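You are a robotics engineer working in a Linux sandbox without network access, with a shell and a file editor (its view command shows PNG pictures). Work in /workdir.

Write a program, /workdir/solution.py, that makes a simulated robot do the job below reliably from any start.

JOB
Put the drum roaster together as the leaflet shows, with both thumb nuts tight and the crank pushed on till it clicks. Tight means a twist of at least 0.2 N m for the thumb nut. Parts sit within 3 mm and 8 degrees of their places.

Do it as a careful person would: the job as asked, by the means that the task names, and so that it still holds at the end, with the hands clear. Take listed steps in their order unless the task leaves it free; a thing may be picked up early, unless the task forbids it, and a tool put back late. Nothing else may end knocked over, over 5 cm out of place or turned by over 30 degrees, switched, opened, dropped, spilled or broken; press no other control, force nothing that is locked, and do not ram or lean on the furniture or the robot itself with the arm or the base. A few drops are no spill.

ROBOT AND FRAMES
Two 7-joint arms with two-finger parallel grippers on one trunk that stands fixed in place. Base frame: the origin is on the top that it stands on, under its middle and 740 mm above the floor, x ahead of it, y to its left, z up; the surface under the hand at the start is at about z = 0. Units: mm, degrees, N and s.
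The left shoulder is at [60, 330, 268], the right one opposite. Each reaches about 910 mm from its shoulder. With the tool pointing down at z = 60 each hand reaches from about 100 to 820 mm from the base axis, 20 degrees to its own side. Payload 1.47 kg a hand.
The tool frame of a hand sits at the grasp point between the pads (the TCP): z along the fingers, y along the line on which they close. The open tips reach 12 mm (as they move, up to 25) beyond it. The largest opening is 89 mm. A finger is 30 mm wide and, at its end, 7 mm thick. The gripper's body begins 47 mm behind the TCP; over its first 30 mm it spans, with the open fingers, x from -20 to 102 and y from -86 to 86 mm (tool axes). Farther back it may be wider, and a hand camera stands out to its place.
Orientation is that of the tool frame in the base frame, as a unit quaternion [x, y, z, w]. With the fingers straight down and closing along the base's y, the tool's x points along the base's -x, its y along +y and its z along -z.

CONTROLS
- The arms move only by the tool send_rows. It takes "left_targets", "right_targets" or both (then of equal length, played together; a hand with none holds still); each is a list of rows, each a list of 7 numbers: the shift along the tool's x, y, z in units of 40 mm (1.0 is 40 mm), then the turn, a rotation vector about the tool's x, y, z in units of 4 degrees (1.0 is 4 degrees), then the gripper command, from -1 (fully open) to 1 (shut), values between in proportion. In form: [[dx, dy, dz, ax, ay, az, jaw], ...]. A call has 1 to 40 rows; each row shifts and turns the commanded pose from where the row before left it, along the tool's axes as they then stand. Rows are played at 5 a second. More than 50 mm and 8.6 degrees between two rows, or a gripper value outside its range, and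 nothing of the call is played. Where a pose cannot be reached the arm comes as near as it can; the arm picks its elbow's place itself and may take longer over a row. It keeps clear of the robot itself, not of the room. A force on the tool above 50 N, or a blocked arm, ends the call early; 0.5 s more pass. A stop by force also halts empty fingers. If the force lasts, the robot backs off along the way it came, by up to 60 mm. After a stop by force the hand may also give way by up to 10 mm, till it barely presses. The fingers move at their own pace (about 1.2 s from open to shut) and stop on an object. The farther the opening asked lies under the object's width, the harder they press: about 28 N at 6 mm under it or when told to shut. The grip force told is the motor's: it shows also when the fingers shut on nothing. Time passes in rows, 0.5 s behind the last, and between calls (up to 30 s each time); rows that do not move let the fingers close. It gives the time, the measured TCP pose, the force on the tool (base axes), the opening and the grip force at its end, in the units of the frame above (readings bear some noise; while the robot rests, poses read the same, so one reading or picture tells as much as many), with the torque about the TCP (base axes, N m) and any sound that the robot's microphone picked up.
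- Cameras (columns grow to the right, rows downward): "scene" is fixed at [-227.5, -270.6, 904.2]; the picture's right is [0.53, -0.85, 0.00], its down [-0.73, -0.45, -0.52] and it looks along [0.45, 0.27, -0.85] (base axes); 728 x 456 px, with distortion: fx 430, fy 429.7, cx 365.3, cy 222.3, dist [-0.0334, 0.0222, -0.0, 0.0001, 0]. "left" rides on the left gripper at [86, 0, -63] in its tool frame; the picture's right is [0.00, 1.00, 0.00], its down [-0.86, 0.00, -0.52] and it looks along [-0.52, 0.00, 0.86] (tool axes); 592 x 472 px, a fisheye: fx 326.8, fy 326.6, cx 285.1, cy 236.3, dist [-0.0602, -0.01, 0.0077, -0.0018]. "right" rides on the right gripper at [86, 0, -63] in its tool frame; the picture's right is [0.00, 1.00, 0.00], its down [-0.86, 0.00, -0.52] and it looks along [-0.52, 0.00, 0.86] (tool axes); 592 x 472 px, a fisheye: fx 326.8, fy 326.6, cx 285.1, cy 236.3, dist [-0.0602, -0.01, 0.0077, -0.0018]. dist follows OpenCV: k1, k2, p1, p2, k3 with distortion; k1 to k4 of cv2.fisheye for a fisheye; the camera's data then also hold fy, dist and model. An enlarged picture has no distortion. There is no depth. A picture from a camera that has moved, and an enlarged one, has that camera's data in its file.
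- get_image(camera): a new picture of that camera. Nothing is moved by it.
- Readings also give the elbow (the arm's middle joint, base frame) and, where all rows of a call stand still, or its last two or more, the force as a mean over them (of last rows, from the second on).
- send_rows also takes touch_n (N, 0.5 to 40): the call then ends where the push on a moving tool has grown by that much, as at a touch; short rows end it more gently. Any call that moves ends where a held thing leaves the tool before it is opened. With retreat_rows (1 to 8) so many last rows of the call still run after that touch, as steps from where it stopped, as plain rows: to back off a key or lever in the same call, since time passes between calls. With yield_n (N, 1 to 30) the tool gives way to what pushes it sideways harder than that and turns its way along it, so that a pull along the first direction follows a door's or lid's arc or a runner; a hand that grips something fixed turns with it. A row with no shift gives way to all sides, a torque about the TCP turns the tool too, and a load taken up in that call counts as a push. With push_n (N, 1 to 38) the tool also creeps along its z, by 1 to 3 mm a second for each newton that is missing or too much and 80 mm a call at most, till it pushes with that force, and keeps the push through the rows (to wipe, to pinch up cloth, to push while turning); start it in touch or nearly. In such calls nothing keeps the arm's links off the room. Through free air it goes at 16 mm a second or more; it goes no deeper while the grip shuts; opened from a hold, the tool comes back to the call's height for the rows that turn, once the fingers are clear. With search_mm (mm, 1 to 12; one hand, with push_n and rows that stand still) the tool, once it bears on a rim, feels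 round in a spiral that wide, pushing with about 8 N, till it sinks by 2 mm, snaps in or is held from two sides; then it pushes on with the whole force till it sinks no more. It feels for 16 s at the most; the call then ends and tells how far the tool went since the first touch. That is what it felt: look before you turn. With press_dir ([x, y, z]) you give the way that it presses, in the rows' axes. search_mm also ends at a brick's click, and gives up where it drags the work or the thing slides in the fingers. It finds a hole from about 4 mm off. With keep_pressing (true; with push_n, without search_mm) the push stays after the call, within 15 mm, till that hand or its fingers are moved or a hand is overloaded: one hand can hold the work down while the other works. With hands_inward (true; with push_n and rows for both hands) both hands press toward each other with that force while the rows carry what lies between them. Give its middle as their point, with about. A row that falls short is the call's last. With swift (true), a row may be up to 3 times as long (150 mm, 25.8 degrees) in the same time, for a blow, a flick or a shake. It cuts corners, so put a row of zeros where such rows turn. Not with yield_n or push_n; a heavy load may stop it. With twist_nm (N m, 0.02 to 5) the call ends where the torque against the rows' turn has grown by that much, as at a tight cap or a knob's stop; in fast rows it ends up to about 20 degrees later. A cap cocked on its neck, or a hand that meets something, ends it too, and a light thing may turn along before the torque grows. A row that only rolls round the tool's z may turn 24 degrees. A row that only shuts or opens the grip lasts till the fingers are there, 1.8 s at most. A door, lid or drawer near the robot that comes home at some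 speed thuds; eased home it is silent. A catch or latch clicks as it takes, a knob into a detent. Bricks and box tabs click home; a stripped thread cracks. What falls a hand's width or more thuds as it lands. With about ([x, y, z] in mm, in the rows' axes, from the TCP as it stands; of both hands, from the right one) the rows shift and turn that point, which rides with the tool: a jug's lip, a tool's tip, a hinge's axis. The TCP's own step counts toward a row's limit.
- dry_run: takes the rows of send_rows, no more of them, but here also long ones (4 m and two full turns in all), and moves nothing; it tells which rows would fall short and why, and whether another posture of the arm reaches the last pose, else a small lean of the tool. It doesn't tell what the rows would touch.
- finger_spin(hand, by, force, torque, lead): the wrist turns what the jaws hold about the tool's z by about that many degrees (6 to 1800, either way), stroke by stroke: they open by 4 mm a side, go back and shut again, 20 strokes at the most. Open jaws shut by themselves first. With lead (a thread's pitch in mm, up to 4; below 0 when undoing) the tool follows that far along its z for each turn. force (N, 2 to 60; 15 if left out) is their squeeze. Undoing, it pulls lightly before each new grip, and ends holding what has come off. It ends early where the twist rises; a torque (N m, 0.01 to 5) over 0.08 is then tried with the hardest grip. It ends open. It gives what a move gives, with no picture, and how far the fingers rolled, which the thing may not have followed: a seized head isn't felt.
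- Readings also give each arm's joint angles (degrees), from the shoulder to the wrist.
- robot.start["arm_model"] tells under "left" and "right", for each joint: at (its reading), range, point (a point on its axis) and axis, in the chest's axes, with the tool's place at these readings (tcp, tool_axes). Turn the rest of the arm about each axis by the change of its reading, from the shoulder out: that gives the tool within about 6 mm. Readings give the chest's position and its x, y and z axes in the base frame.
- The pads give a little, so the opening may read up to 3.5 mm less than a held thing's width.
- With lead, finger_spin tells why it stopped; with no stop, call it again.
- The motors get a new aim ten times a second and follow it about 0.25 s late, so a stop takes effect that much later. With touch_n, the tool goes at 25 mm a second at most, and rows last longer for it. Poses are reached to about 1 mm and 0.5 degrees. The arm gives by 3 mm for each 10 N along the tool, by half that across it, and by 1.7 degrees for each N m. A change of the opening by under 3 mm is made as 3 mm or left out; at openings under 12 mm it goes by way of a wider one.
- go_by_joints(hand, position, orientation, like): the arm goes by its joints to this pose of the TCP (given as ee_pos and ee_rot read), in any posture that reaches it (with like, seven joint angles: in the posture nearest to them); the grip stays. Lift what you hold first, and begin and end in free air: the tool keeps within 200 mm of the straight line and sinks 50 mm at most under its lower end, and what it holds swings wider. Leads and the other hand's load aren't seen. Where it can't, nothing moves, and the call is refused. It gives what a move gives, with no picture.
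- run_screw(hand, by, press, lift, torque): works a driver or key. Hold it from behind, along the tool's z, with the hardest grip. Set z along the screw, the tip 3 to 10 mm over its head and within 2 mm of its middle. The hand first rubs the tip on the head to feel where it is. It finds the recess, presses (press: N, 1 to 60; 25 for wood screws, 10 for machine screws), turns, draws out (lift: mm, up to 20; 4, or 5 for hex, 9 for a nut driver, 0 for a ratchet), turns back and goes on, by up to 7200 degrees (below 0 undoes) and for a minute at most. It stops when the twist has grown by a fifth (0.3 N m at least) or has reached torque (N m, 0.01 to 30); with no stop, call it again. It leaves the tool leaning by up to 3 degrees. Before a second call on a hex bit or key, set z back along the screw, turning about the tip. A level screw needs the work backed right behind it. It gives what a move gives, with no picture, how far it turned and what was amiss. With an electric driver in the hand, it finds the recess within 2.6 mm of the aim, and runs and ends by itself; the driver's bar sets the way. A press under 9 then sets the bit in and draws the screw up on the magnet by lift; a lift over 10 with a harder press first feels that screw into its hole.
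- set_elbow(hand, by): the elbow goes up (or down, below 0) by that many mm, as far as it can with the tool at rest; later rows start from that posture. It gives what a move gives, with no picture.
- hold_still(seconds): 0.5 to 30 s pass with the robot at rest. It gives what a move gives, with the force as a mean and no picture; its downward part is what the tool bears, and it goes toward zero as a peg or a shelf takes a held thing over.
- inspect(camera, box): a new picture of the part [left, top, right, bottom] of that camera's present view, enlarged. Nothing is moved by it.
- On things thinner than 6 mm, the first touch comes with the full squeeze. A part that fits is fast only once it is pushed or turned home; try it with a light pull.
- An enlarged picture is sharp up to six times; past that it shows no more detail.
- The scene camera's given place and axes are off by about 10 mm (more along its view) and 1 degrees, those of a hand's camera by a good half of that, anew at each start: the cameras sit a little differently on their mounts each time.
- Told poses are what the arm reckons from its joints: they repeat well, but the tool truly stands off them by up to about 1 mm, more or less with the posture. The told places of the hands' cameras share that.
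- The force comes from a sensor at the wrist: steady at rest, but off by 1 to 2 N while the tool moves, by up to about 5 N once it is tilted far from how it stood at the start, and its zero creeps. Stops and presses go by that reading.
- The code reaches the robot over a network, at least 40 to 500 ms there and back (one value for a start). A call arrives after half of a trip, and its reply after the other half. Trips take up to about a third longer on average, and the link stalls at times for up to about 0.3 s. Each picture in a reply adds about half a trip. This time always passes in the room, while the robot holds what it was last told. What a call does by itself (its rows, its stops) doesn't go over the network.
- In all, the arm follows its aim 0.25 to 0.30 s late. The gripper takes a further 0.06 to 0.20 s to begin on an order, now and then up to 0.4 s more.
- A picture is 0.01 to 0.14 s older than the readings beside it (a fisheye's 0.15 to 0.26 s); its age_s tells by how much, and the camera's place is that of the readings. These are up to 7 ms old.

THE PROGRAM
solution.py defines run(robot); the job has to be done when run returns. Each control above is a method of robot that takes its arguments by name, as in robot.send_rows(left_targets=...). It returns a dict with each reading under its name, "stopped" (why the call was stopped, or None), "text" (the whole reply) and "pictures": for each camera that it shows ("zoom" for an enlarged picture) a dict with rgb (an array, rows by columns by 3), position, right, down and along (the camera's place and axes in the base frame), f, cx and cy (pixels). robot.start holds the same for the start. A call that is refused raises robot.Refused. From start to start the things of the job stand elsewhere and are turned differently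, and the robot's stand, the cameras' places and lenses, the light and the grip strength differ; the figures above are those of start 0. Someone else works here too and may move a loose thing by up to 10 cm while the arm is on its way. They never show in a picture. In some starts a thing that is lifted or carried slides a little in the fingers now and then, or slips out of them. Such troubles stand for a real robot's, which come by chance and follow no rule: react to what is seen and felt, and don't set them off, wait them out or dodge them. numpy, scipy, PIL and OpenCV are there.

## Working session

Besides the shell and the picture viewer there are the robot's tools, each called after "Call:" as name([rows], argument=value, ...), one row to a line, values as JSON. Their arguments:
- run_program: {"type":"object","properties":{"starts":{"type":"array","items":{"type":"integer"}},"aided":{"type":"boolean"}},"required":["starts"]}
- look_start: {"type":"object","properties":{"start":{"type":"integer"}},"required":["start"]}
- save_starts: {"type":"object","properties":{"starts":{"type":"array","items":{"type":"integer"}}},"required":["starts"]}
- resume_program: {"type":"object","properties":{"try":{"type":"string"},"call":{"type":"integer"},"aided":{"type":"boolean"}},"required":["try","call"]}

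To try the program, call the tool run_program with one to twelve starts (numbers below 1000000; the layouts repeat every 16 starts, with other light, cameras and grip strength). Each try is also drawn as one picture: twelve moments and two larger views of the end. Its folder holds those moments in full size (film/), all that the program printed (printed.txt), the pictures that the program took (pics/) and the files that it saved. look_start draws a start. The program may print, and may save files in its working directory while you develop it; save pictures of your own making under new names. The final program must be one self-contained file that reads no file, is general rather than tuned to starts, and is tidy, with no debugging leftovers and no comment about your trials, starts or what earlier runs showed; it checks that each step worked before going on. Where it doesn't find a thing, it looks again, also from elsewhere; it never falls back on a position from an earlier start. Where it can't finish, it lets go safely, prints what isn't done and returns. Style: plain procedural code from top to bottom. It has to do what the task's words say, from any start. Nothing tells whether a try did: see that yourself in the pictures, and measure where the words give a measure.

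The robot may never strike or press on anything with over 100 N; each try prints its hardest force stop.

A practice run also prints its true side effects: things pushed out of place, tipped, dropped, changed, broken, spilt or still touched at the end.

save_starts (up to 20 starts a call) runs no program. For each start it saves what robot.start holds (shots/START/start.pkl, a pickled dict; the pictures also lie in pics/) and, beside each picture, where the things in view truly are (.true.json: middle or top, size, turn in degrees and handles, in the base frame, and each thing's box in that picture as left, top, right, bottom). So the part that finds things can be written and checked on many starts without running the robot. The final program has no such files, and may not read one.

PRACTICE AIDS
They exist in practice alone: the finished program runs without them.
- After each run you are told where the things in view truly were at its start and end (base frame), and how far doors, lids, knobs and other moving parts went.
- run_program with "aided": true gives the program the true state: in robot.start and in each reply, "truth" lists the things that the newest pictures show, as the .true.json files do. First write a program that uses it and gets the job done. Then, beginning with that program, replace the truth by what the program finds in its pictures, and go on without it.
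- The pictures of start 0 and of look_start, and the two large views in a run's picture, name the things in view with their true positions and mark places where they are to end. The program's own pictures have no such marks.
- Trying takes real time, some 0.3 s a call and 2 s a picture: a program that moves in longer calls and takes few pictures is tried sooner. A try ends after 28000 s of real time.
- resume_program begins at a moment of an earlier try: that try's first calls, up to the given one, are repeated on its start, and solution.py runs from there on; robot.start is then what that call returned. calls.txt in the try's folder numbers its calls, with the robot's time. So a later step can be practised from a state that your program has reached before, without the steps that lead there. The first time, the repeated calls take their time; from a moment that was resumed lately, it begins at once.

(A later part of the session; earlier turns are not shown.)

```bash
cd /workdir && wc -l src/* && cat src/a_base.py && cat src/d_arms.py
```

```text
  319 src/a_base.py
  181 src/b_vision.py
  237 src/c_detect.py
  362 src/d_arms.py
  180 src/e_survey.py
  425 src/f_handling.py
  273 src/g_job.py
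 1977 total
"""Assemble the drum roaster.

The hand cameras are calibrated on the roaster's stand and the bench is surveyed. Then each part is
located closely, picked up, measured in the hand, lined up with its seat, lowered by touch and checked.
Lengths are in mm, angles in degrees, and poses are 4 x 4 matrices in the base frame.
"""
import functools
import itertools

import cv2
import numpy as np
from scipy.ndimage import distance_transform_edt, map_coordinates
from scipy.optimize import least_squares
from scipy.spatial.distance import cdist
from scipy.spatial.transform import Rotation

HANDS = ("right", "left")
AXES = np.eye(3)
state = {}


class Trouble(Exception):
    """A step did not work out."""


def attempt(action, *arguments):
    """Carry out an action and tell whether it worked."""
    try:
        action(*arguments)
    except (Trouble, state["robot"].Refused) as trouble:
        print(f"Trouble: {trouble}.")
        return False
    return True


# ---------------------------------------------------------------- poses

def frame(at=(0, 0, 0), rx=0.0, ry=0.0, rz=0.0):
    """A pose at a point, turned about x, then y, then z."""
    pose = np.eye(4)
    pose[:3, 3] = at
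    for axis, angle in zip(AXES, (rx, ry, rz)):
        if angle:
            pose[:3, :3] = cv2.Rodrigues(axis * np.radians(angle))[0] @ pose[:3, :3]
    return pose


def twist(vector):
    """A pose from a shift and a rotation vector."""
    pose = frame(vector[:3])
    pose[:3, :3] = cv2.Rodrigues(np.radians(np.asarray(vector[3:], float)))[0]
    return pose


def untwist(pose):
    return np.r_[pose[:3, 3], Rotation.from_matrix(pose[:3, :3]).as_rotvec(degrees=True)]


def inverse(pose):
    return np.linalg.inv(pose)


def transform(pose, points):
    return np.asarray(points, float) @ pose[:3, :3].T + pose[:3, 3]


def shifted(pose, by):
    return frame(by) @ pose


def raised(pose, by):
    return shifted(pose, (0, 0, by))


def heading(pose):
    return np.degrees(np.arctan2(pose[1, 0], pose[0, 0]))


def gap(a, b):
    """Distance and angle between two poses."""
    difference = untwist(inverse(a) @ b)
    return np.linalg.norm(difference[:3]), np.linalg.norm(difference[3:])


def angle_between(a, b):
    return np.degrees(np.arccos(np.clip(a @ b, -1, 1)))


def span(limit, step):
    count = int(limit / step + 1e-6)
    return np.arange(-count, count + 1) * float(step)


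# ---------------------------------------------------------------- shapes
# A shape holds points on its sharp edges with their directions, points on the axes of its round
# faces (for their outlines) and convex solids, each given by its bounding planes.

def shape(*pieces):
    return {key: np.concatenate([np.zeros((0, width))] + [piece[key] for piece in pieces if key in piece])
            for key, width in (("edges", 6), ("rounds", 9))} | {
        "solids": [solid for piece in pieces for solid in piece.get("solids", [])]}


def line(a, b, spacing):
    a, b = np.array(a, float), np.array(b, float)
    length = np.linalg.norm(b - a)
    count = max(1, int(length / spacing))
    share = (np.arange(count)[:, None] + 0.5) / count
    return {"edges": np.c_[a + share * (b - a), np.tile((b - a) / length, (count, 1))]}


def rectangle(x0, x1, y0, y1, z, spacing):
    corners = [(x0, y0, z), (x1, y0, z), (x1, y1, z), (x0, y1, z)]
    return shape(*[line(corners[i - 1], corners[i], spacing) for i in range(4)])


def circle(centre, radius, spacing, axis=2):
    u, v = AXES[(axis + 1) % 3], AXES[(axis + 2) % 3]
    a = np.linspace(0, 2 * np.pi, max(8, int(2 * np.pi * radius / spacing)), endpoint=False)[:, None]
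    return {"edges": np.c_[centre + radius * (np.cos(a) * u + np.sin(a) * v), np.cos(a) * v - np.sin(a) * u]}


def block(x0, x1, y0, y1, z0, z1):
    low, high = np.minimum([x0, y0, z0], [x1, y1, z1]), np.maximum([x0, y0, z0], [x1, y1, z1])
    return {"solids": [np.r_[np.c_[AXES, -high], np.c_[-AXES, low]]]}


def box(x0, x1, y0, y1, z0, z1, spacing):
    uprights = [line((x, y, z0), (x, y, z1), spacing) for x in (x0, x1) for y in (y0, y1)]
    return shape(rectangle(x0, x1, y0, y1, z0, spacing), rectangle(x0, x1, y0, y1, z1, spacing),
                 block(x0, x1, y0, y1, z0, z1), *uprights)


def turned(origin, profile, spacing, axis=2, smooth=()):
    """A body of revolution from (height, radius) pairs; the pairs listed in smooth show no edge."""
    origin, along = np.array(origin, float), AXES[axis]
    a = np.arange(20)[:, None] * np.pi / 10
    around = np.cos(a) * AXES[(axis + 1) % 3] + np.sin(a) * AXES[(axis + 2) % 3]
    pieces = [circle(origin + t * along, r, spacing, axis) for i, (t, r) in enumerate(profile) if i not in smooth]
    for (t0, r0), (t1, r1) in zip(profile, profile[1:]):
        if t1 == t0:
            continue
        slope, count = (r1 - r0) / (t1 - t0), int((t1 - t0) / spacing)
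        normals = around - slope * along
        sides = np.c_[normals, -normals @ (origin + t0 * along) - 0.988 * r0] / np.hypot(1, slope)
        ends = [np.r_[along, -origin[axis] - t1], np.r_[-along, origin[axis] + t0]]
        rounds = [np.r_[origin + (t0 + s * (t1 - t0)) * along, along, r0 + s * (r1 - r0), slope, side]
                  for s in (np.arange(count) + 0.5) / max(count, 1) for side in (-1, 1) if abs(slope) < 0.5]
        pieces.append({"solids": [np.r_[sides, ends]], "rounds": np.reshape(rounds, (-1, 9))})
    return shape(*pieces)


def solids_at(form, pose):
    back = inverse(pose)
    return [solid @ back for solid in form["solids"]]


def solids_of(thing):
    return solids_at(SHAPES[thing["kind"]], thing["pose"])


def points_of(thing):
    return transform(thing["pose"], SHAPES[thing["kind"]]["edges"][:, :3])


def middle_of(thing):
    points = points_of(thing)
    return (points.min(0) + points.max(0)) / 2


def upward(thing):
    """The axis of a thing that points up."""
    up = thing["pose"][2, :3]
    return np.where(np.arange(3) == abs(up).argmax(), np.sign(up), 0)


def per_solid(solids, points):
    """The distance (a safe lower bound) of each point from each solid."""
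    planes = np.concatenate(solids)
    starts = np.cumsum([0] + [len(solid) for solid in solids[:-1]])
    return np.maximum.reduceat(planes[:, :3] @ points.T + planes[:, 3:], starts)


def distances(solids, points):
    return per_solid(solids, points).min(0) if solids else np.full(len(points), 1e3)


def hidden(solids, points, eye):
    """Which points the solids hide from the eye."""
    covered = np.zeros(len(points), bool)
    for planes in solids:
        a = points @ planes[:, :3].T + planes[:, 3] + 0.15
        b = planes[:, :3] @ eye + planes[:, 3] + 0.15
        t = a / np.where(a == b, 1e-9, a - b)
        enter = np.where((a > 0) & (b <= 0), t, 0).max(1)
        leave = np.where((a <= 0) & (b > 0), t, 1).min(1)
        covered |= (enter < leave) & ~((a > 0) & (b > 0)).any(1)
    return covered


# ---------------------------------------------------------------- the roaster
# The stand's x runs along the drum toward the crank, its y toward the back, its z up from its plate.

PLATE, POST_TOP, STUD_TOP, POST_X, PIN_Y, DRUM_REST = 6.0, 118.5, 146.6, 85.0, 18.0, 52.0


def rail(x0, x1, y0, y1, top):
    return shape(box(x0, x1, y0, y1, 0, top - 1.5, 7), rectangle(x0 + 1.5, x1 - 1.5, y0 + 1.5, y1 - 1.5, top, 7))


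def stand_shape():
    pieces = [rectangle(-108.5, 108.5, -58.5, 70.3, 0, 7), block(-108.5, 108.5, -58.5, 70.3, -PLATE, 0),
              rectangle(-35, 35, -56, -39.9, 0.2, 3), rail(-30, 30, 30, 36, 6.7), rail(-30, 30, -36, -30, 6.7)]
    for side in (-1, 1):
        x = side * POST_X
        pieces += [circle((side * 100.9, y, 0.6), 2.65, 1.5) for y in (-50, 61.9)]
        pieces += [rail(side * 39 - 11, side * 39 + 11, y, y + 7, 15.7) for y in (46, 57)]
        pieces += [rail(side * 59 - 3, side * 59 + 3, -20, 20, 6.7),
                   box(x - 6.8, x + 6.8, -27.8, 27.8, 0, 114, 7),
                   box(x - 6.8, x + 6.8, -27.8, -5.5, 114, POST_TOP, 2.5),
                   box(x - 6.8, x + 6.8, 5.5, 27.8, 114, POST_TOP, 2.5),
                   turned((x, -PIN_Y, 0), [(POST_TOP, 3), (126.1, 3), (128.6, 1.8)], 1.2, smooth=[1]),
                   turned((x, PIN_Y, 0), [(POST_TOP, 3), (133, 3), (145.1, 3), (STUD_TOP, 2)], 1.2, smooth=[2])]
    return shape(*pieces)


def cap_shape():
    half = [(26.75, 13.85), (26.75, 0.15), (5.6, 0.15), (5.6, 5.5)]
    corners = half + [(-y, z) for y, z in half[::-1]]
    pieces = [line((-7.8, *corner), (7.8, *corner), 2) for corner in corners]
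    pieces += [line((x, *corners[i - 1]), (x, *corners[i]), 2) for x in (-7.8, 7.8) for i in range(8)]
    pieces += [circle((0, y, z), 3.8, 1.2) for y in (-PIN_Y, PIN_Y) for z in (0, 14)]
    return shape(*pieces, block(-7.8, 7.8, -26.75, 26.75, 5.5, 13.85),
                 *[block(-7.8, 7.8, side * 5.6, side * 26.75, 0.15, 13.85) for side in (-1, 1)])


SPLINE = turned((0, 0, 0), [(101.2, 4), (114.5, 4), (117, 2.8)], 1.5, axis=0, smooth=[0, 1])
HUB = shape(turned((0, 0, 0), [(0, 11), (18, 11), (21, 10)], 2, axis=0, smooth=[1]), circle((0, 0, 0), 4, 2, axis=0))
SHAPES = {
    "stand": stand_shape(),
    "pan": shape(box(-54.7, 54.7, -28.7, 28.7, 0, 17.6, 2.5) | block(-54.7, 54.7, -28.7, 28.7, 0, 3),
                 *[block(s * 52.4, s * 54.7, -28.7, 28.7, 0, 17.6) for s in (-1, 1)],
                 *[block(-52.4, 52.4, s * 26.6, s * 28.7, 0, 17.6) for s in (-1, 1)],
                 rectangle(-52.6, 52.6, -26.6, 26.6, 17.6, 2.5),
                 circle((0, 0, 9), 22.9, 2), circle((0, 0, 9), 25.5, 2)),
    "burner": shape(turned((0, 0, 0), [(0, 21), (29.2, 21), (32.2, 18), (32.2, 12), (39.5, 12), (40.8, 10.85)], 2.5),
                    circle((0, 0, 41), 7.9, 2.5)),
    "ring": shape(turned((0, 0, 0), [(0, 17.4), (18, 17.4)], 2),
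                  circle((0, 0, 18), 14.45, 2), circle((0, 0, 0), 12.55, 2)),
    "screen": shape(rectangle(-61.6, 61.6, 10.4, 13, 94.7, 2), box(-61.6, 61.6, 10.4, 13, 0, 94.7, 9),
                    *[rectangle(s * 59.3, s * 61.6, -12.6, 10.4, 94.7, 2) for s in (-1, 1)],
                    *[box(s * 59.3, s * 61.6, -12.6, 10.4, 0, 94.7, 9) for s in (-1, 1)]),
    "drum": shape(turned((0, 0, 0), [(-50, 43), (-48, 45), (48, 45), (50, 43)], 5, axis=0),
                  *[circle((x, 0, 0), 45, 5, axis=0) for x in (-40, 40)],
                  turned((0, 0, 0), [(-99.4, 5), (-76.5, 5), (-76.5, 11), (-50, 11)], 2, axis=0),
                  turned((0, 0, 0), [(50, 11), (76.5, 11), (76.5, 5), (101.2, 5)], 2, axis=0), SPLINE),
    "spline": SPLINE,
    "cap": cap_shape(),
    "nut": shape(turned((0, 0, 0), [(0, 7), (4, 7), (4, 12), (14, 12)], 1.5, smooth=[1]),
                 circle((0, 0, 14), 3.35, 1), circle((0, 0, 0), 4.1, 1)),
    "hub": HUB,
    "crank": shape(HUB, box(1.45, 6.05, 9, 61.55, -5.9, 5.9, 2.5),
                   turned((0, 54, 0), [(7, 7), (14, 10), (45, 11), (56, 9), (59, 5)], 2.5, axis=0, smooth=[1, 2, 4])),
    "drum rest": box(-40, 40, -32, 32, 0, 12, 10),
    "leaflet": shape({"solids": [np.r_[block(-220, 220, 0, 203, -9, 276)["solids"][0], [[0, -0.892, 0.452, -8]]]]}),
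}


# ---------------------------------------------------------------- the hand

WIDE_OPEN = 89


def tip_depth(opening):
    """How far the fingertips reach beyond the TCP."""
    return np.interp(opening, [0, 16, 30, 45, 60, 70, 89], [24.8, 25.3, 24.9, 23.5, 21.2, 18.9, 12.3])


def finger_boxes(opening):
    tip, inner = tip_depth(opening), opening / 2
    return [(x0, x1, side * y0, side * y1, z0, z1) for side in (-1, 1) for x0, x1, y0, y1, z0, z1 in (
        (-15.3, 15.3, inner, inner + 7, tip - 42, tip),
        (-8.5, 8.5, inner + 7, inner + 13, tip - 42, tip - 10),
        (-14, 14, inner + 2, inner + 19, -47, tip - 39),
        (-9, 9, inner + 19, inner + 35, -65, tip - 47),
        (-9, 9, inner + 35, 53 + 0.39 * opening, -68 - 0.2 * opening, tip - 57))]


BODY_BOXES = [(-21, 29, -52, 52, -80, -45), (-38, 38, -52, 52, -185, -80), (-56, -38, -20, 20, -116, -79),
              (38, 78, -7, 7, -125, -82), (75, 110, -16, 16, -95, -47)]


TRUNK = shape(turned((0, 0, 0), [(0, 48), (45, 48), (45, 38), (90, 38), (90, 22), (650, 22), (650, 40), (900, 40)], 50),
              block(-125, 80, -27, 27, 85, 112),
              *[turned((60, y, 0), [(0, 65), (12, 65)], 50) for y in (-330, 330)],
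              *[block(-60, 20, y - 35, y + 35, 0, 60) for y in (-330, 330)])


@functools.cache
def hand_shape(opening):
    """The hand's solids, and points all over its surface, in the tool frame."""
    boxes, skin = finger_boxes(opening) + BODY_BOXES, []
    for x0, x1, y0, y1, z0, z1 in boxes:
        spacing = 10 if z1 > -40 else 20
        ticks = [np.linspace(a, b, 2 + int(abs(b - a) / spacing)) for a, b in ((x0, x1), (y0, y1), (z0, z1))]
        grid = np.stack(np.meshgrid(*ticks, indexing="ij"), -1)
        outer = np.ones(grid.shape[:3], bool)
        outer[1:-1, 1:-1, 1:-1] = False
        skin.append(grid[outer])
    return shape(*[block(*limits) for limits in boxes]) | {"skin": np.concatenate(skin)}


def finger_solids(tool, opening):
    """The fingers, a little enlarged, as things that block the view."""
    boxes = [block(x0 - 1.5, x1 + 1.5, min(y0, y1) - 1.5, max(y0, y1) + 1.5, z0, z1 + 1.5)
             for x0, x1, y0, y1, z0, z1 in finger_boxes(opening)]
    return solids_at(shape(*boxes, block(*BODY_BOXES[0])), tool)


# ---------------------------------------------------------------- the arms

def note(reply):
    state["reading"] = reply
    state["sounds"] = state.get("sounds", "") + str(reply.get("heard", ""))
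    return reply


def reading(hand, name):
    return np.array(state["reading"][f"{hand}_{name}"], float)


def tool_pose(hand):
    pose = frame(reading(hand, "ee_pos"))
    pose[:3, :3] = Rotation.from_quat(reading(hand, "ee_rot")).as_matrix()
    return pose


def opening_of(hand):
    return float(reading(hand, "grip_width"))


def joints_of(hand):
    return reading(hand, "joint angles")


def other(hand):
    return HANDS[hand == HANDS[0]]


def side_of(hand):
    return 1 if hand == "left" else -1


def bearing_of(hand, point):
    return np.degrees(np.arctan2(*(point - state["arms"][hand]["shoulder"])[1::-1]))


def downward(at=(0, 0, 0), yaw=0.0, lean=0.0):
    """A tool pose with the fingers down. Its camera is toward the robot at yaw 0, and a lean raises it."""
    return frame(at, ry=180 + lean, rz=yaw)


def arm_model(start, hand):
    model = {key: np.array(value, float) for key, value in start["arm_model"][hand].items()}
    model["tool"] = frame(model["tcp"])
    model["tool"][:3, :3] = Rotation.from_matrix(model["tool_axes"].T).as_matrix()
    model["chest"] = frame(start["chest position"])
    model["shoulder"] = transform(model["chest"], model["point"][1])
    return model


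def arm_frames(hand, joints):
    """The tool pose, a point on each joint's axis, and the axes, at the given joint angles."""
    model = state["arms"][hand]
    turn, shift, points, axes = AXES, model["chest"][:3, 3], [], []
    for point, axis, angle in zip(model["point"], model["axis"], np.radians(joints - model["at"])):
        points.append(turn @ point + shift)
        axes.append(turn @ axis)
        turn = turn @ cv2.Rodrigues(axis * angle)[0]
        shift = points[-1] - turn @ point
    pose = frame(shift)
    pose[:3, :3] = turn
    return pose @ model["tool"], np.array(points), np.array(axes)


def solve(hand, pose, joints, movable=(1, 1, 1, 1, 1, 1, 1)):
    """Joint angles near the given ones that put the tool at a pose; None if there are none within range."""
    for _ in range(30):
        tool, points, axes = arm_frames(hand, joints)
        error = np.r_[pose[:3, 3] - tool[:3, 3], 200 * cv2.Rodrigues(pose[:3, :3] @ tool[:3, :3].T)[0].ravel()]
        if np.linalg.norm(error) < 0.3:
            joints = np.r_[joints[:6], (joints[6] + 180) % 360 - 180]
            low, high = state["arms"][hand]["range"].T
            margin, bent = np.array([8, 5, 8, 4, 8, 5, 12]), joints[3] > 35 and joints[5] > 15
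            return joints if bent and (joints > low + margin).all() and (joints < high - margin).all() else None
        jacobian = np.c_[np.cross(axes, tool[:3, 3] - points), 200 * axes].T * movable
        step = np.degrees(jacobian.T @ np.linalg.solve(jacobian @ jacobian.T + 100 * np.eye(6), error))
        joints = joints + step * min(1, 25 / max(abs(step).max(), 1e-9))
    return None


def posture(hand, pose):
    """The elbow-up joint angles for a tool pose."""
    wrist = transform(pose, (0, 0, -200)) - state["arms"][hand]["shoulder"]
    bearing, yaw = np.degrees(np.arctan2([wrist[1], -pose[0, 1]], [wrist[0], pose[1, 1]]))
    sign = -side_of(hand)
    seed = np.array([sign * bearing, -10, 0, 120, 0, 60, (sign * (bearing - yaw)) % 360 - 180])
    return solve(hand, pose, seed, (1, 1, 0, 1, 1, 1, 1))


def arm_balls(hand, joints):
    """Balls (x, y, z, radius) that cover the base with the upper arm, the forearm, and the wrist."""
    tool, points, axes = arm_frames(hand, joints)
    shoulder, elbow, wrist = points[1], points[3], points[5]
    forearm = wrist + axes[4] * ((elbow - wrist) @ axes[4])

    def chain(a, b, radius):
        count = 2 + int(np.linalg.norm(b - a) / 35)
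        return np.c_[np.linspace(a, b, count), np.full(count, radius)]

    def wide(centre, axis, radius):
        return chain(centre - 45 * axis, centre + 45 * axis, radius)

    return (np.r_[chain(shoulder * (1, 1, 0), shoulder, 52), chain(shoulder, points[2], 55),
                  wide(shoulder, axes[1], 55), wide(0.7 * shoulder + 0.3 * points[2], axes[1], 55)],
            np.r_[wide(elbow, axes[3], 58), wide(0.7 * forearm + 0.3 * wrist, axes[3], 45), chain(forearm, wrist, 50)],
            np.r_[wide(wrist, axes[5], 45), chain(*transform(tool, [(0, 0, -170), (0, 0, -280)]), 45)])


# ---------------------------------------------------------------- keeping clear

ROOM = (-100, 900, -1000, 1000)


def ball_gap(a, b):
    return (cdist(a[:, :3], b[:, :3]) - a[:, 3:] - b[:, 3]).min()


def clutter_gaps(points):
    """The distances of points from where unknown things may be."""
    return map_coordinates(state["clutter"], (points - (ROOM[0], ROOM[2], 0)).T / 10, float, 1, "nearest") - 8


def parking(hand):
    """The posture in which an arm waits: as far to its own side as the walls leave room."""
    for bearing in side_of(hand) * np.array([45, 30, 15, 0, -15]):
        pose = frame(state["arms"][hand]["shoulder"], rz=bearing) @ downward((380, 0, 130), 180)
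        joints = posture(hand, pose)
        balls = np.concatenate(arm_balls(hand, joints)[1:])
        if (distances(state["walls"], balls[:, :3]) - balls[:, 3]).min() > 90:
            break
    return joints


def surroundings(hand, without=None, parked=False):
    """What a hand has to keep clear of: solids, points on their edges, and the other arm, as it is or parked."""
    things, idle = [thing for thing in state["things"] if thing is not without], other(hand)
    joints = parking(idle) if parked else joints_of(idle)
    fixed = state["walls"] + TRUNK["solids"] + solids_at(hand_shape(WIDE_OPEN), arm_frames(idle, joints)[0])
    balls = np.concatenate(arm_balls(idle, joints))
    balls[:, 3] += np.where(balls[:, 2] < 200, 16, 37)
    return {"solids": [solid - (0, 0, 0, 8) for solid in fixed] + [s for thing in things for s in solids_of(thing)],
            "points": np.concatenate([np.zeros((0, 3))] + [points_of(thing) for thing in things]),
            "balls": balls}


def hand_clearance(tool, opening, scene, load=None):
    """The least distance of the hand, and of the (kind, grip) that it holds, from what is around."""
    form = hand_shape(round(opening))
    points, solids = transform(tool, form["skin"]), solids_at(form, tool)
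    least = points[form["skin"][:, 2] < -30, 2].min() if points[:, 2].min() > 0.5 else -1
    if load:
        carried = transform(tool @ load[1], SHAPES[load[0]]["edges"][:, :3])
        points, solids = np.r_[points, carried], solids + solids_at(SHAPES[load[0]], tool @ load[1])
        from_arm = cdist(points[::4], scene["balls"][:, :3]) - scene["balls"][:, 3]
        least = min(least, carried[:, 2].min(), from_arm.min() + 6)
    centre = transform(tool, (0, 0, -40))
    reach = np.linalg.norm(points - centre, axis=1).max() + 30
    near = [s for s, d in zip(scene["solids"], per_solid(scene["solids"], centre[None])[:, 0]) if d < reach]
    corners = scene["points"][np.linalg.norm(scene["points"] - centre, axis=1) < reach]
    return min(least, distances(near, points).min(), distances(solids, corners).min(initial=1e3),
               clutter_gaps(points).min())


def arm_clearance(hand, joints, opening, scene):
    """The least distance of the arm from its surroundings, and of the hand from both arms."""
    upper, fore, wrist = arm_balls(hand, joints)
    balls = np.r_[upper[upper[:, 2] > 200], fore, wrist]
    skin = transform(arm_frames(hand, joints)[0], hand_shape(round(opening))["skin"][::3])
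    skin = np.c_[skin, np.zeros(len(skin))]
    return min((np.minimum(distances(scene["solids"], balls[:, :3]), clutter_gaps(balls[:, :3])) - balls[:, 3]).min(),
               ball_gap(np.r_[balls, skin], scene["balls"]), ball_gap(np.r_[wrist, skin], upper) - 8)


def clearances(hand, joints, opening, scene, load=None):
    return np.array([hand_clearance(arm_frames(hand, joints)[0], opening, scene, load),
                     arm_clearance(hand, joints, opening, scene)])


def line_clearance(hand, poses, opening, scene, load=None):
    """The clearance along poses that the hand passes from the elbow-up posture at the first; -99 if out of reach."""
    joints, least = posture(hand, poses[0]), 1e3
    for pose in poses:
        joints = None if joints is None else solve(hand, pose, joints)
        if joints is None or least < -2:
            return -99.0
        least = min(least, *clearances(hand, joints, opening, scene, load))
    return least


# ---------------------------------------------------------------- moving

def send(hand, rows, **options):
    for first in range(0, len(rows), 40):
        reply = note(state["robot"].send_rows(**{f"{hand}_targets": rows[first:first + 40]}, **options))
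        if reply["stopped"]:
            break
    return reply["stopped"]


def still_rows(hand, count):
    return [[0.0] * 6 + [state["jaw"][hand]]] * count


def rows_to(hand, goal, step):
    start = tool_pose(hand)
    turn, shift = untwist(inverse(start) @ goal)[3:], goal[:3, 3] - start[:3, 3]
    count = int(np.ceil(max(1, np.linalg.norm(shift) / step, np.linalg.norm(turn) / min(7, step / 2))))
    axes = [(start @ twist(np.r_[0, 0, 0, turn * i / count]))[:3, :3] for i in range(count)]
    return [np.r_[shift @ a / 40 / count, turn / 4 / count, state["jaw"][hand]].tolist() for a in axes]


def glide(hand, goal, step=25):
    """Move in a straight line through free air."""
    stopped = send(hand, rows_to(hand, goal, step) + still_rows(hand, 2))
    if stopped or gap(tool_pose(hand), goal)[0] > 8:
        raise Trouble(f"the {hand} hand did not get through: {stopped or 'out of reach'}")


def settle(hand, goal, step=15):
    """Move to a pose, unless the hand is there, and correct what is left of the error."""
    for _ in range(3):
        error = untwist(inverse(tool_pose(hand)) @ goal)
        if abs(error[:3]).max() < 0.65 and abs(error[3:]).max() < 0.4:
            break
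        glide(hand, tool_pose(hand) @ twist(error * (1 if abs(error).max() > 1.5 else 0.6)), step)


def feel(hand, goal, force, step=4):
    """Move in a straight line until the hand touches something. Tells whether it did."""
    stopped = send(hand, rows_to(hand, goal, step) + still_rows(hand, 1), touch_n=force)
    if stopped and "left the tool" in stopped:
        raise Trouble(f"a part has slipped out of the {hand} hand")
    return bool(stopped)


def set_opening(hand, width):
    state["jaw"][hand] = float(np.clip(1 - 2 * width / WIDE_OPEN, -1, 1))
    send(hand, still_rows(hand, 3))


def go_to(hand, pose, joints):
    reply = note(state["robot"].go_by_joints(hand=hand, position=pose[:3, 3].tolist(), like=joints.tolist(),
                                             orientation=Rotation.from_matrix(pose[:3, :3]).as_quat().tolist()))
    if reply["stopped"]:
        raise Trouble(f"the {hand} hand was stopped: {reply['stopped']}")


def relax(hand):
    """Make the arm aim at the pose that it is in, so that it presses on nothing."""
    attempt(go_to, hand, tool_pose(hand), joints_of(hand))


def joint_path(start, end):
    return np.linspace(start, end, 2 + int(abs((end - start) * (2, 2, 1, 2, 1, 1, 0.6)).max() / 6))


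def overhead(hand, pose):
    """A pose above the given one and well away from the arm's own base."""
    outward = (pose[:3, 3] - state["arms"][hand]["shoulder"]) * (1, 1, 0)
    radius = np.linalg.norm(outward)
    return shifted(pose, outward * (np.clip(radius, 260, 600) / radius - 1) + (0, 0, max(0, 270 - pose[2, 3])))


def detour(hand, here, there, free):
    """Free postures that join two others, found by growing a tree of moves from each; None if the trees don't meet."""
    random, trees = np.random.default_rng(0), ([[here]], [[there]])

    def grow(tree, aim):
        branch = min(tree, key=lambda stops: len(joint_path(stops[-1], aim)))
        path = joint_path(branch[-1], aim)[1:]
        passed = list(itertools.takewhile(free, path))
        tree.append(branch + passed[-1:])
        return len(passed) == len(path)

    for tree, opposite in [trees, trees[::-1]] * 60:
        joints = tree[random.integers(len(tree))][-1]
        pose = arm_frames(hand, joints)[0] @ twist(random.normal(0, (0, 0, 0, 8, 8, 30)))
        aim = solve(hand, shifted(pose, random.normal((0, 0, 40), 70)), joints)
        if aim is not None and grow(tree, aim) and grow(opposite, aim):
            stops = trees[0][-1] + trees[1][-1][-2::-1]
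            for i in range(len(stops) - 2, 0, -1):
                if all(map(free, joint_path(stops[i - 1], stops[i + 1])[1:])):
                    del stops[i]
            return stops
    return None


def route(hand, goal, load=None, without=None):
    """Postures by which the hand gets to a pose with room to spare; None if there are none."""
    scene, opening, here = surroundings(hand, without), opening_of(hand), joints_of(hand)
    there = posture(hand, goal)
    if there is None:
        return None
    ends = [(arm_frames(hand, q)[0], q, clearances(hand, q, opening, scene, load)) for q in (here, there)]
    rise, fall = (solve(hand, overhead(hand, pose), q) for pose, q, _ in ends)
    middle = posture(hand, downward((330, side_of(hand) * 230, 340), 180))

    def room_at(joints):
        """The least clearance. One that is growing from what it is at an end of the way is as good as any."""
        tool, found = arm_frames(hand, joints)[0], clearances(hand, joints, opening, scene, load)
        growing = np.min([at_end - 2 + sum(gap(tool, pose)) / 15 for pose, _, at_end in ends], 0)
        return found[found < growing].min(initial=1e3)

    best, most_room = None, 8
    for stops in ([], [rise], [fall], [rise, fall], [rise, middle, fall], [middle, fall], [rise, middle], [middle]):
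        if most_room > 25 or any(q is None for q in stops):
            continue
        stops, room = [here] + stops + [there], 1e3
        for q in np.concatenate([joint_path(a, b)[1:] for a, b in zip(stops, stops[1:])]):
            room = min(room, room_at(q))
            if room <= most_room:
                break
        else:
            best, most_room = stops, room + 1
    best = best or detour(hand, here, there, lambda q: room_at(q) > 12)
    return best and [q for a, b in zip(best, best[1:]) for q in np.linspace(a, b, 2 + int(abs(b - a)[0] / 75))[1:]]


def travel(hand, goal, load=None, without=None):
    """Go to a pose by the joints. Where that is refused for a hand that leans low, go that way in straight steps."""
    stops = route(hand, goal, load, without)
    if stops is None:
        raise Trouble(f"no free way for the {hand} hand")
    for joints in stops:
        pose = goal if joints is stops[-1] else arm_frames(hand, joints)[0]
        try:
            if max(gap(tool_pose(hand), pose)) > 1.5:
                go_to(hand, pose, joints)
        except state["robot"].Refused:
            if max(pose[2, 2], tool_pose(hand)[2, 2]) < -0.9:
                raise
            for step in [arm_frames(hand, q)[0] for q in joint_path(joints_of(hand), joints)[3:-1:3]] + [pose]:
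                glide(hand, step)
    send(hand, still_rows(hand, 2))


def approach(hand, goal, opening):
    """Go to a pose with an empty hand and set its opening. The fingers widen only there, where they have room."""
    if opening < opening_of(hand) - 1:
        set_opening(hand, opening)
    travel(hand, goal)
    if opening > opening_of(hand) + 1:
        set_opening(hand, opening)


def park(hand):
    pose = arm_frames(hand, parking(hand))[0]
    if gap(tool_pose(hand), pose)[0] > 20:
        travel(hand, pose)


def look_at(hand, point, distance, yaws, leans):
    """Point a hand's camera at a place from the first free direction of those given. Tells whether it could."""
    scene, lens = surroundings(hand), state["lens"][hand]
    focus = transform(inverse(lens["tool"]) @ lens["told"], (0, 0, distance))
    for yaw, lean in itertools.product(yaws, leans):
        pose = downward(point, yaw, lean) @ frame(-focus)
        if line_clearance(hand, [pose], WIDE_OPEN, scene) > 25 and attempt(approach, hand, pose, WIDE_OPEN):
            return True
    return False
```

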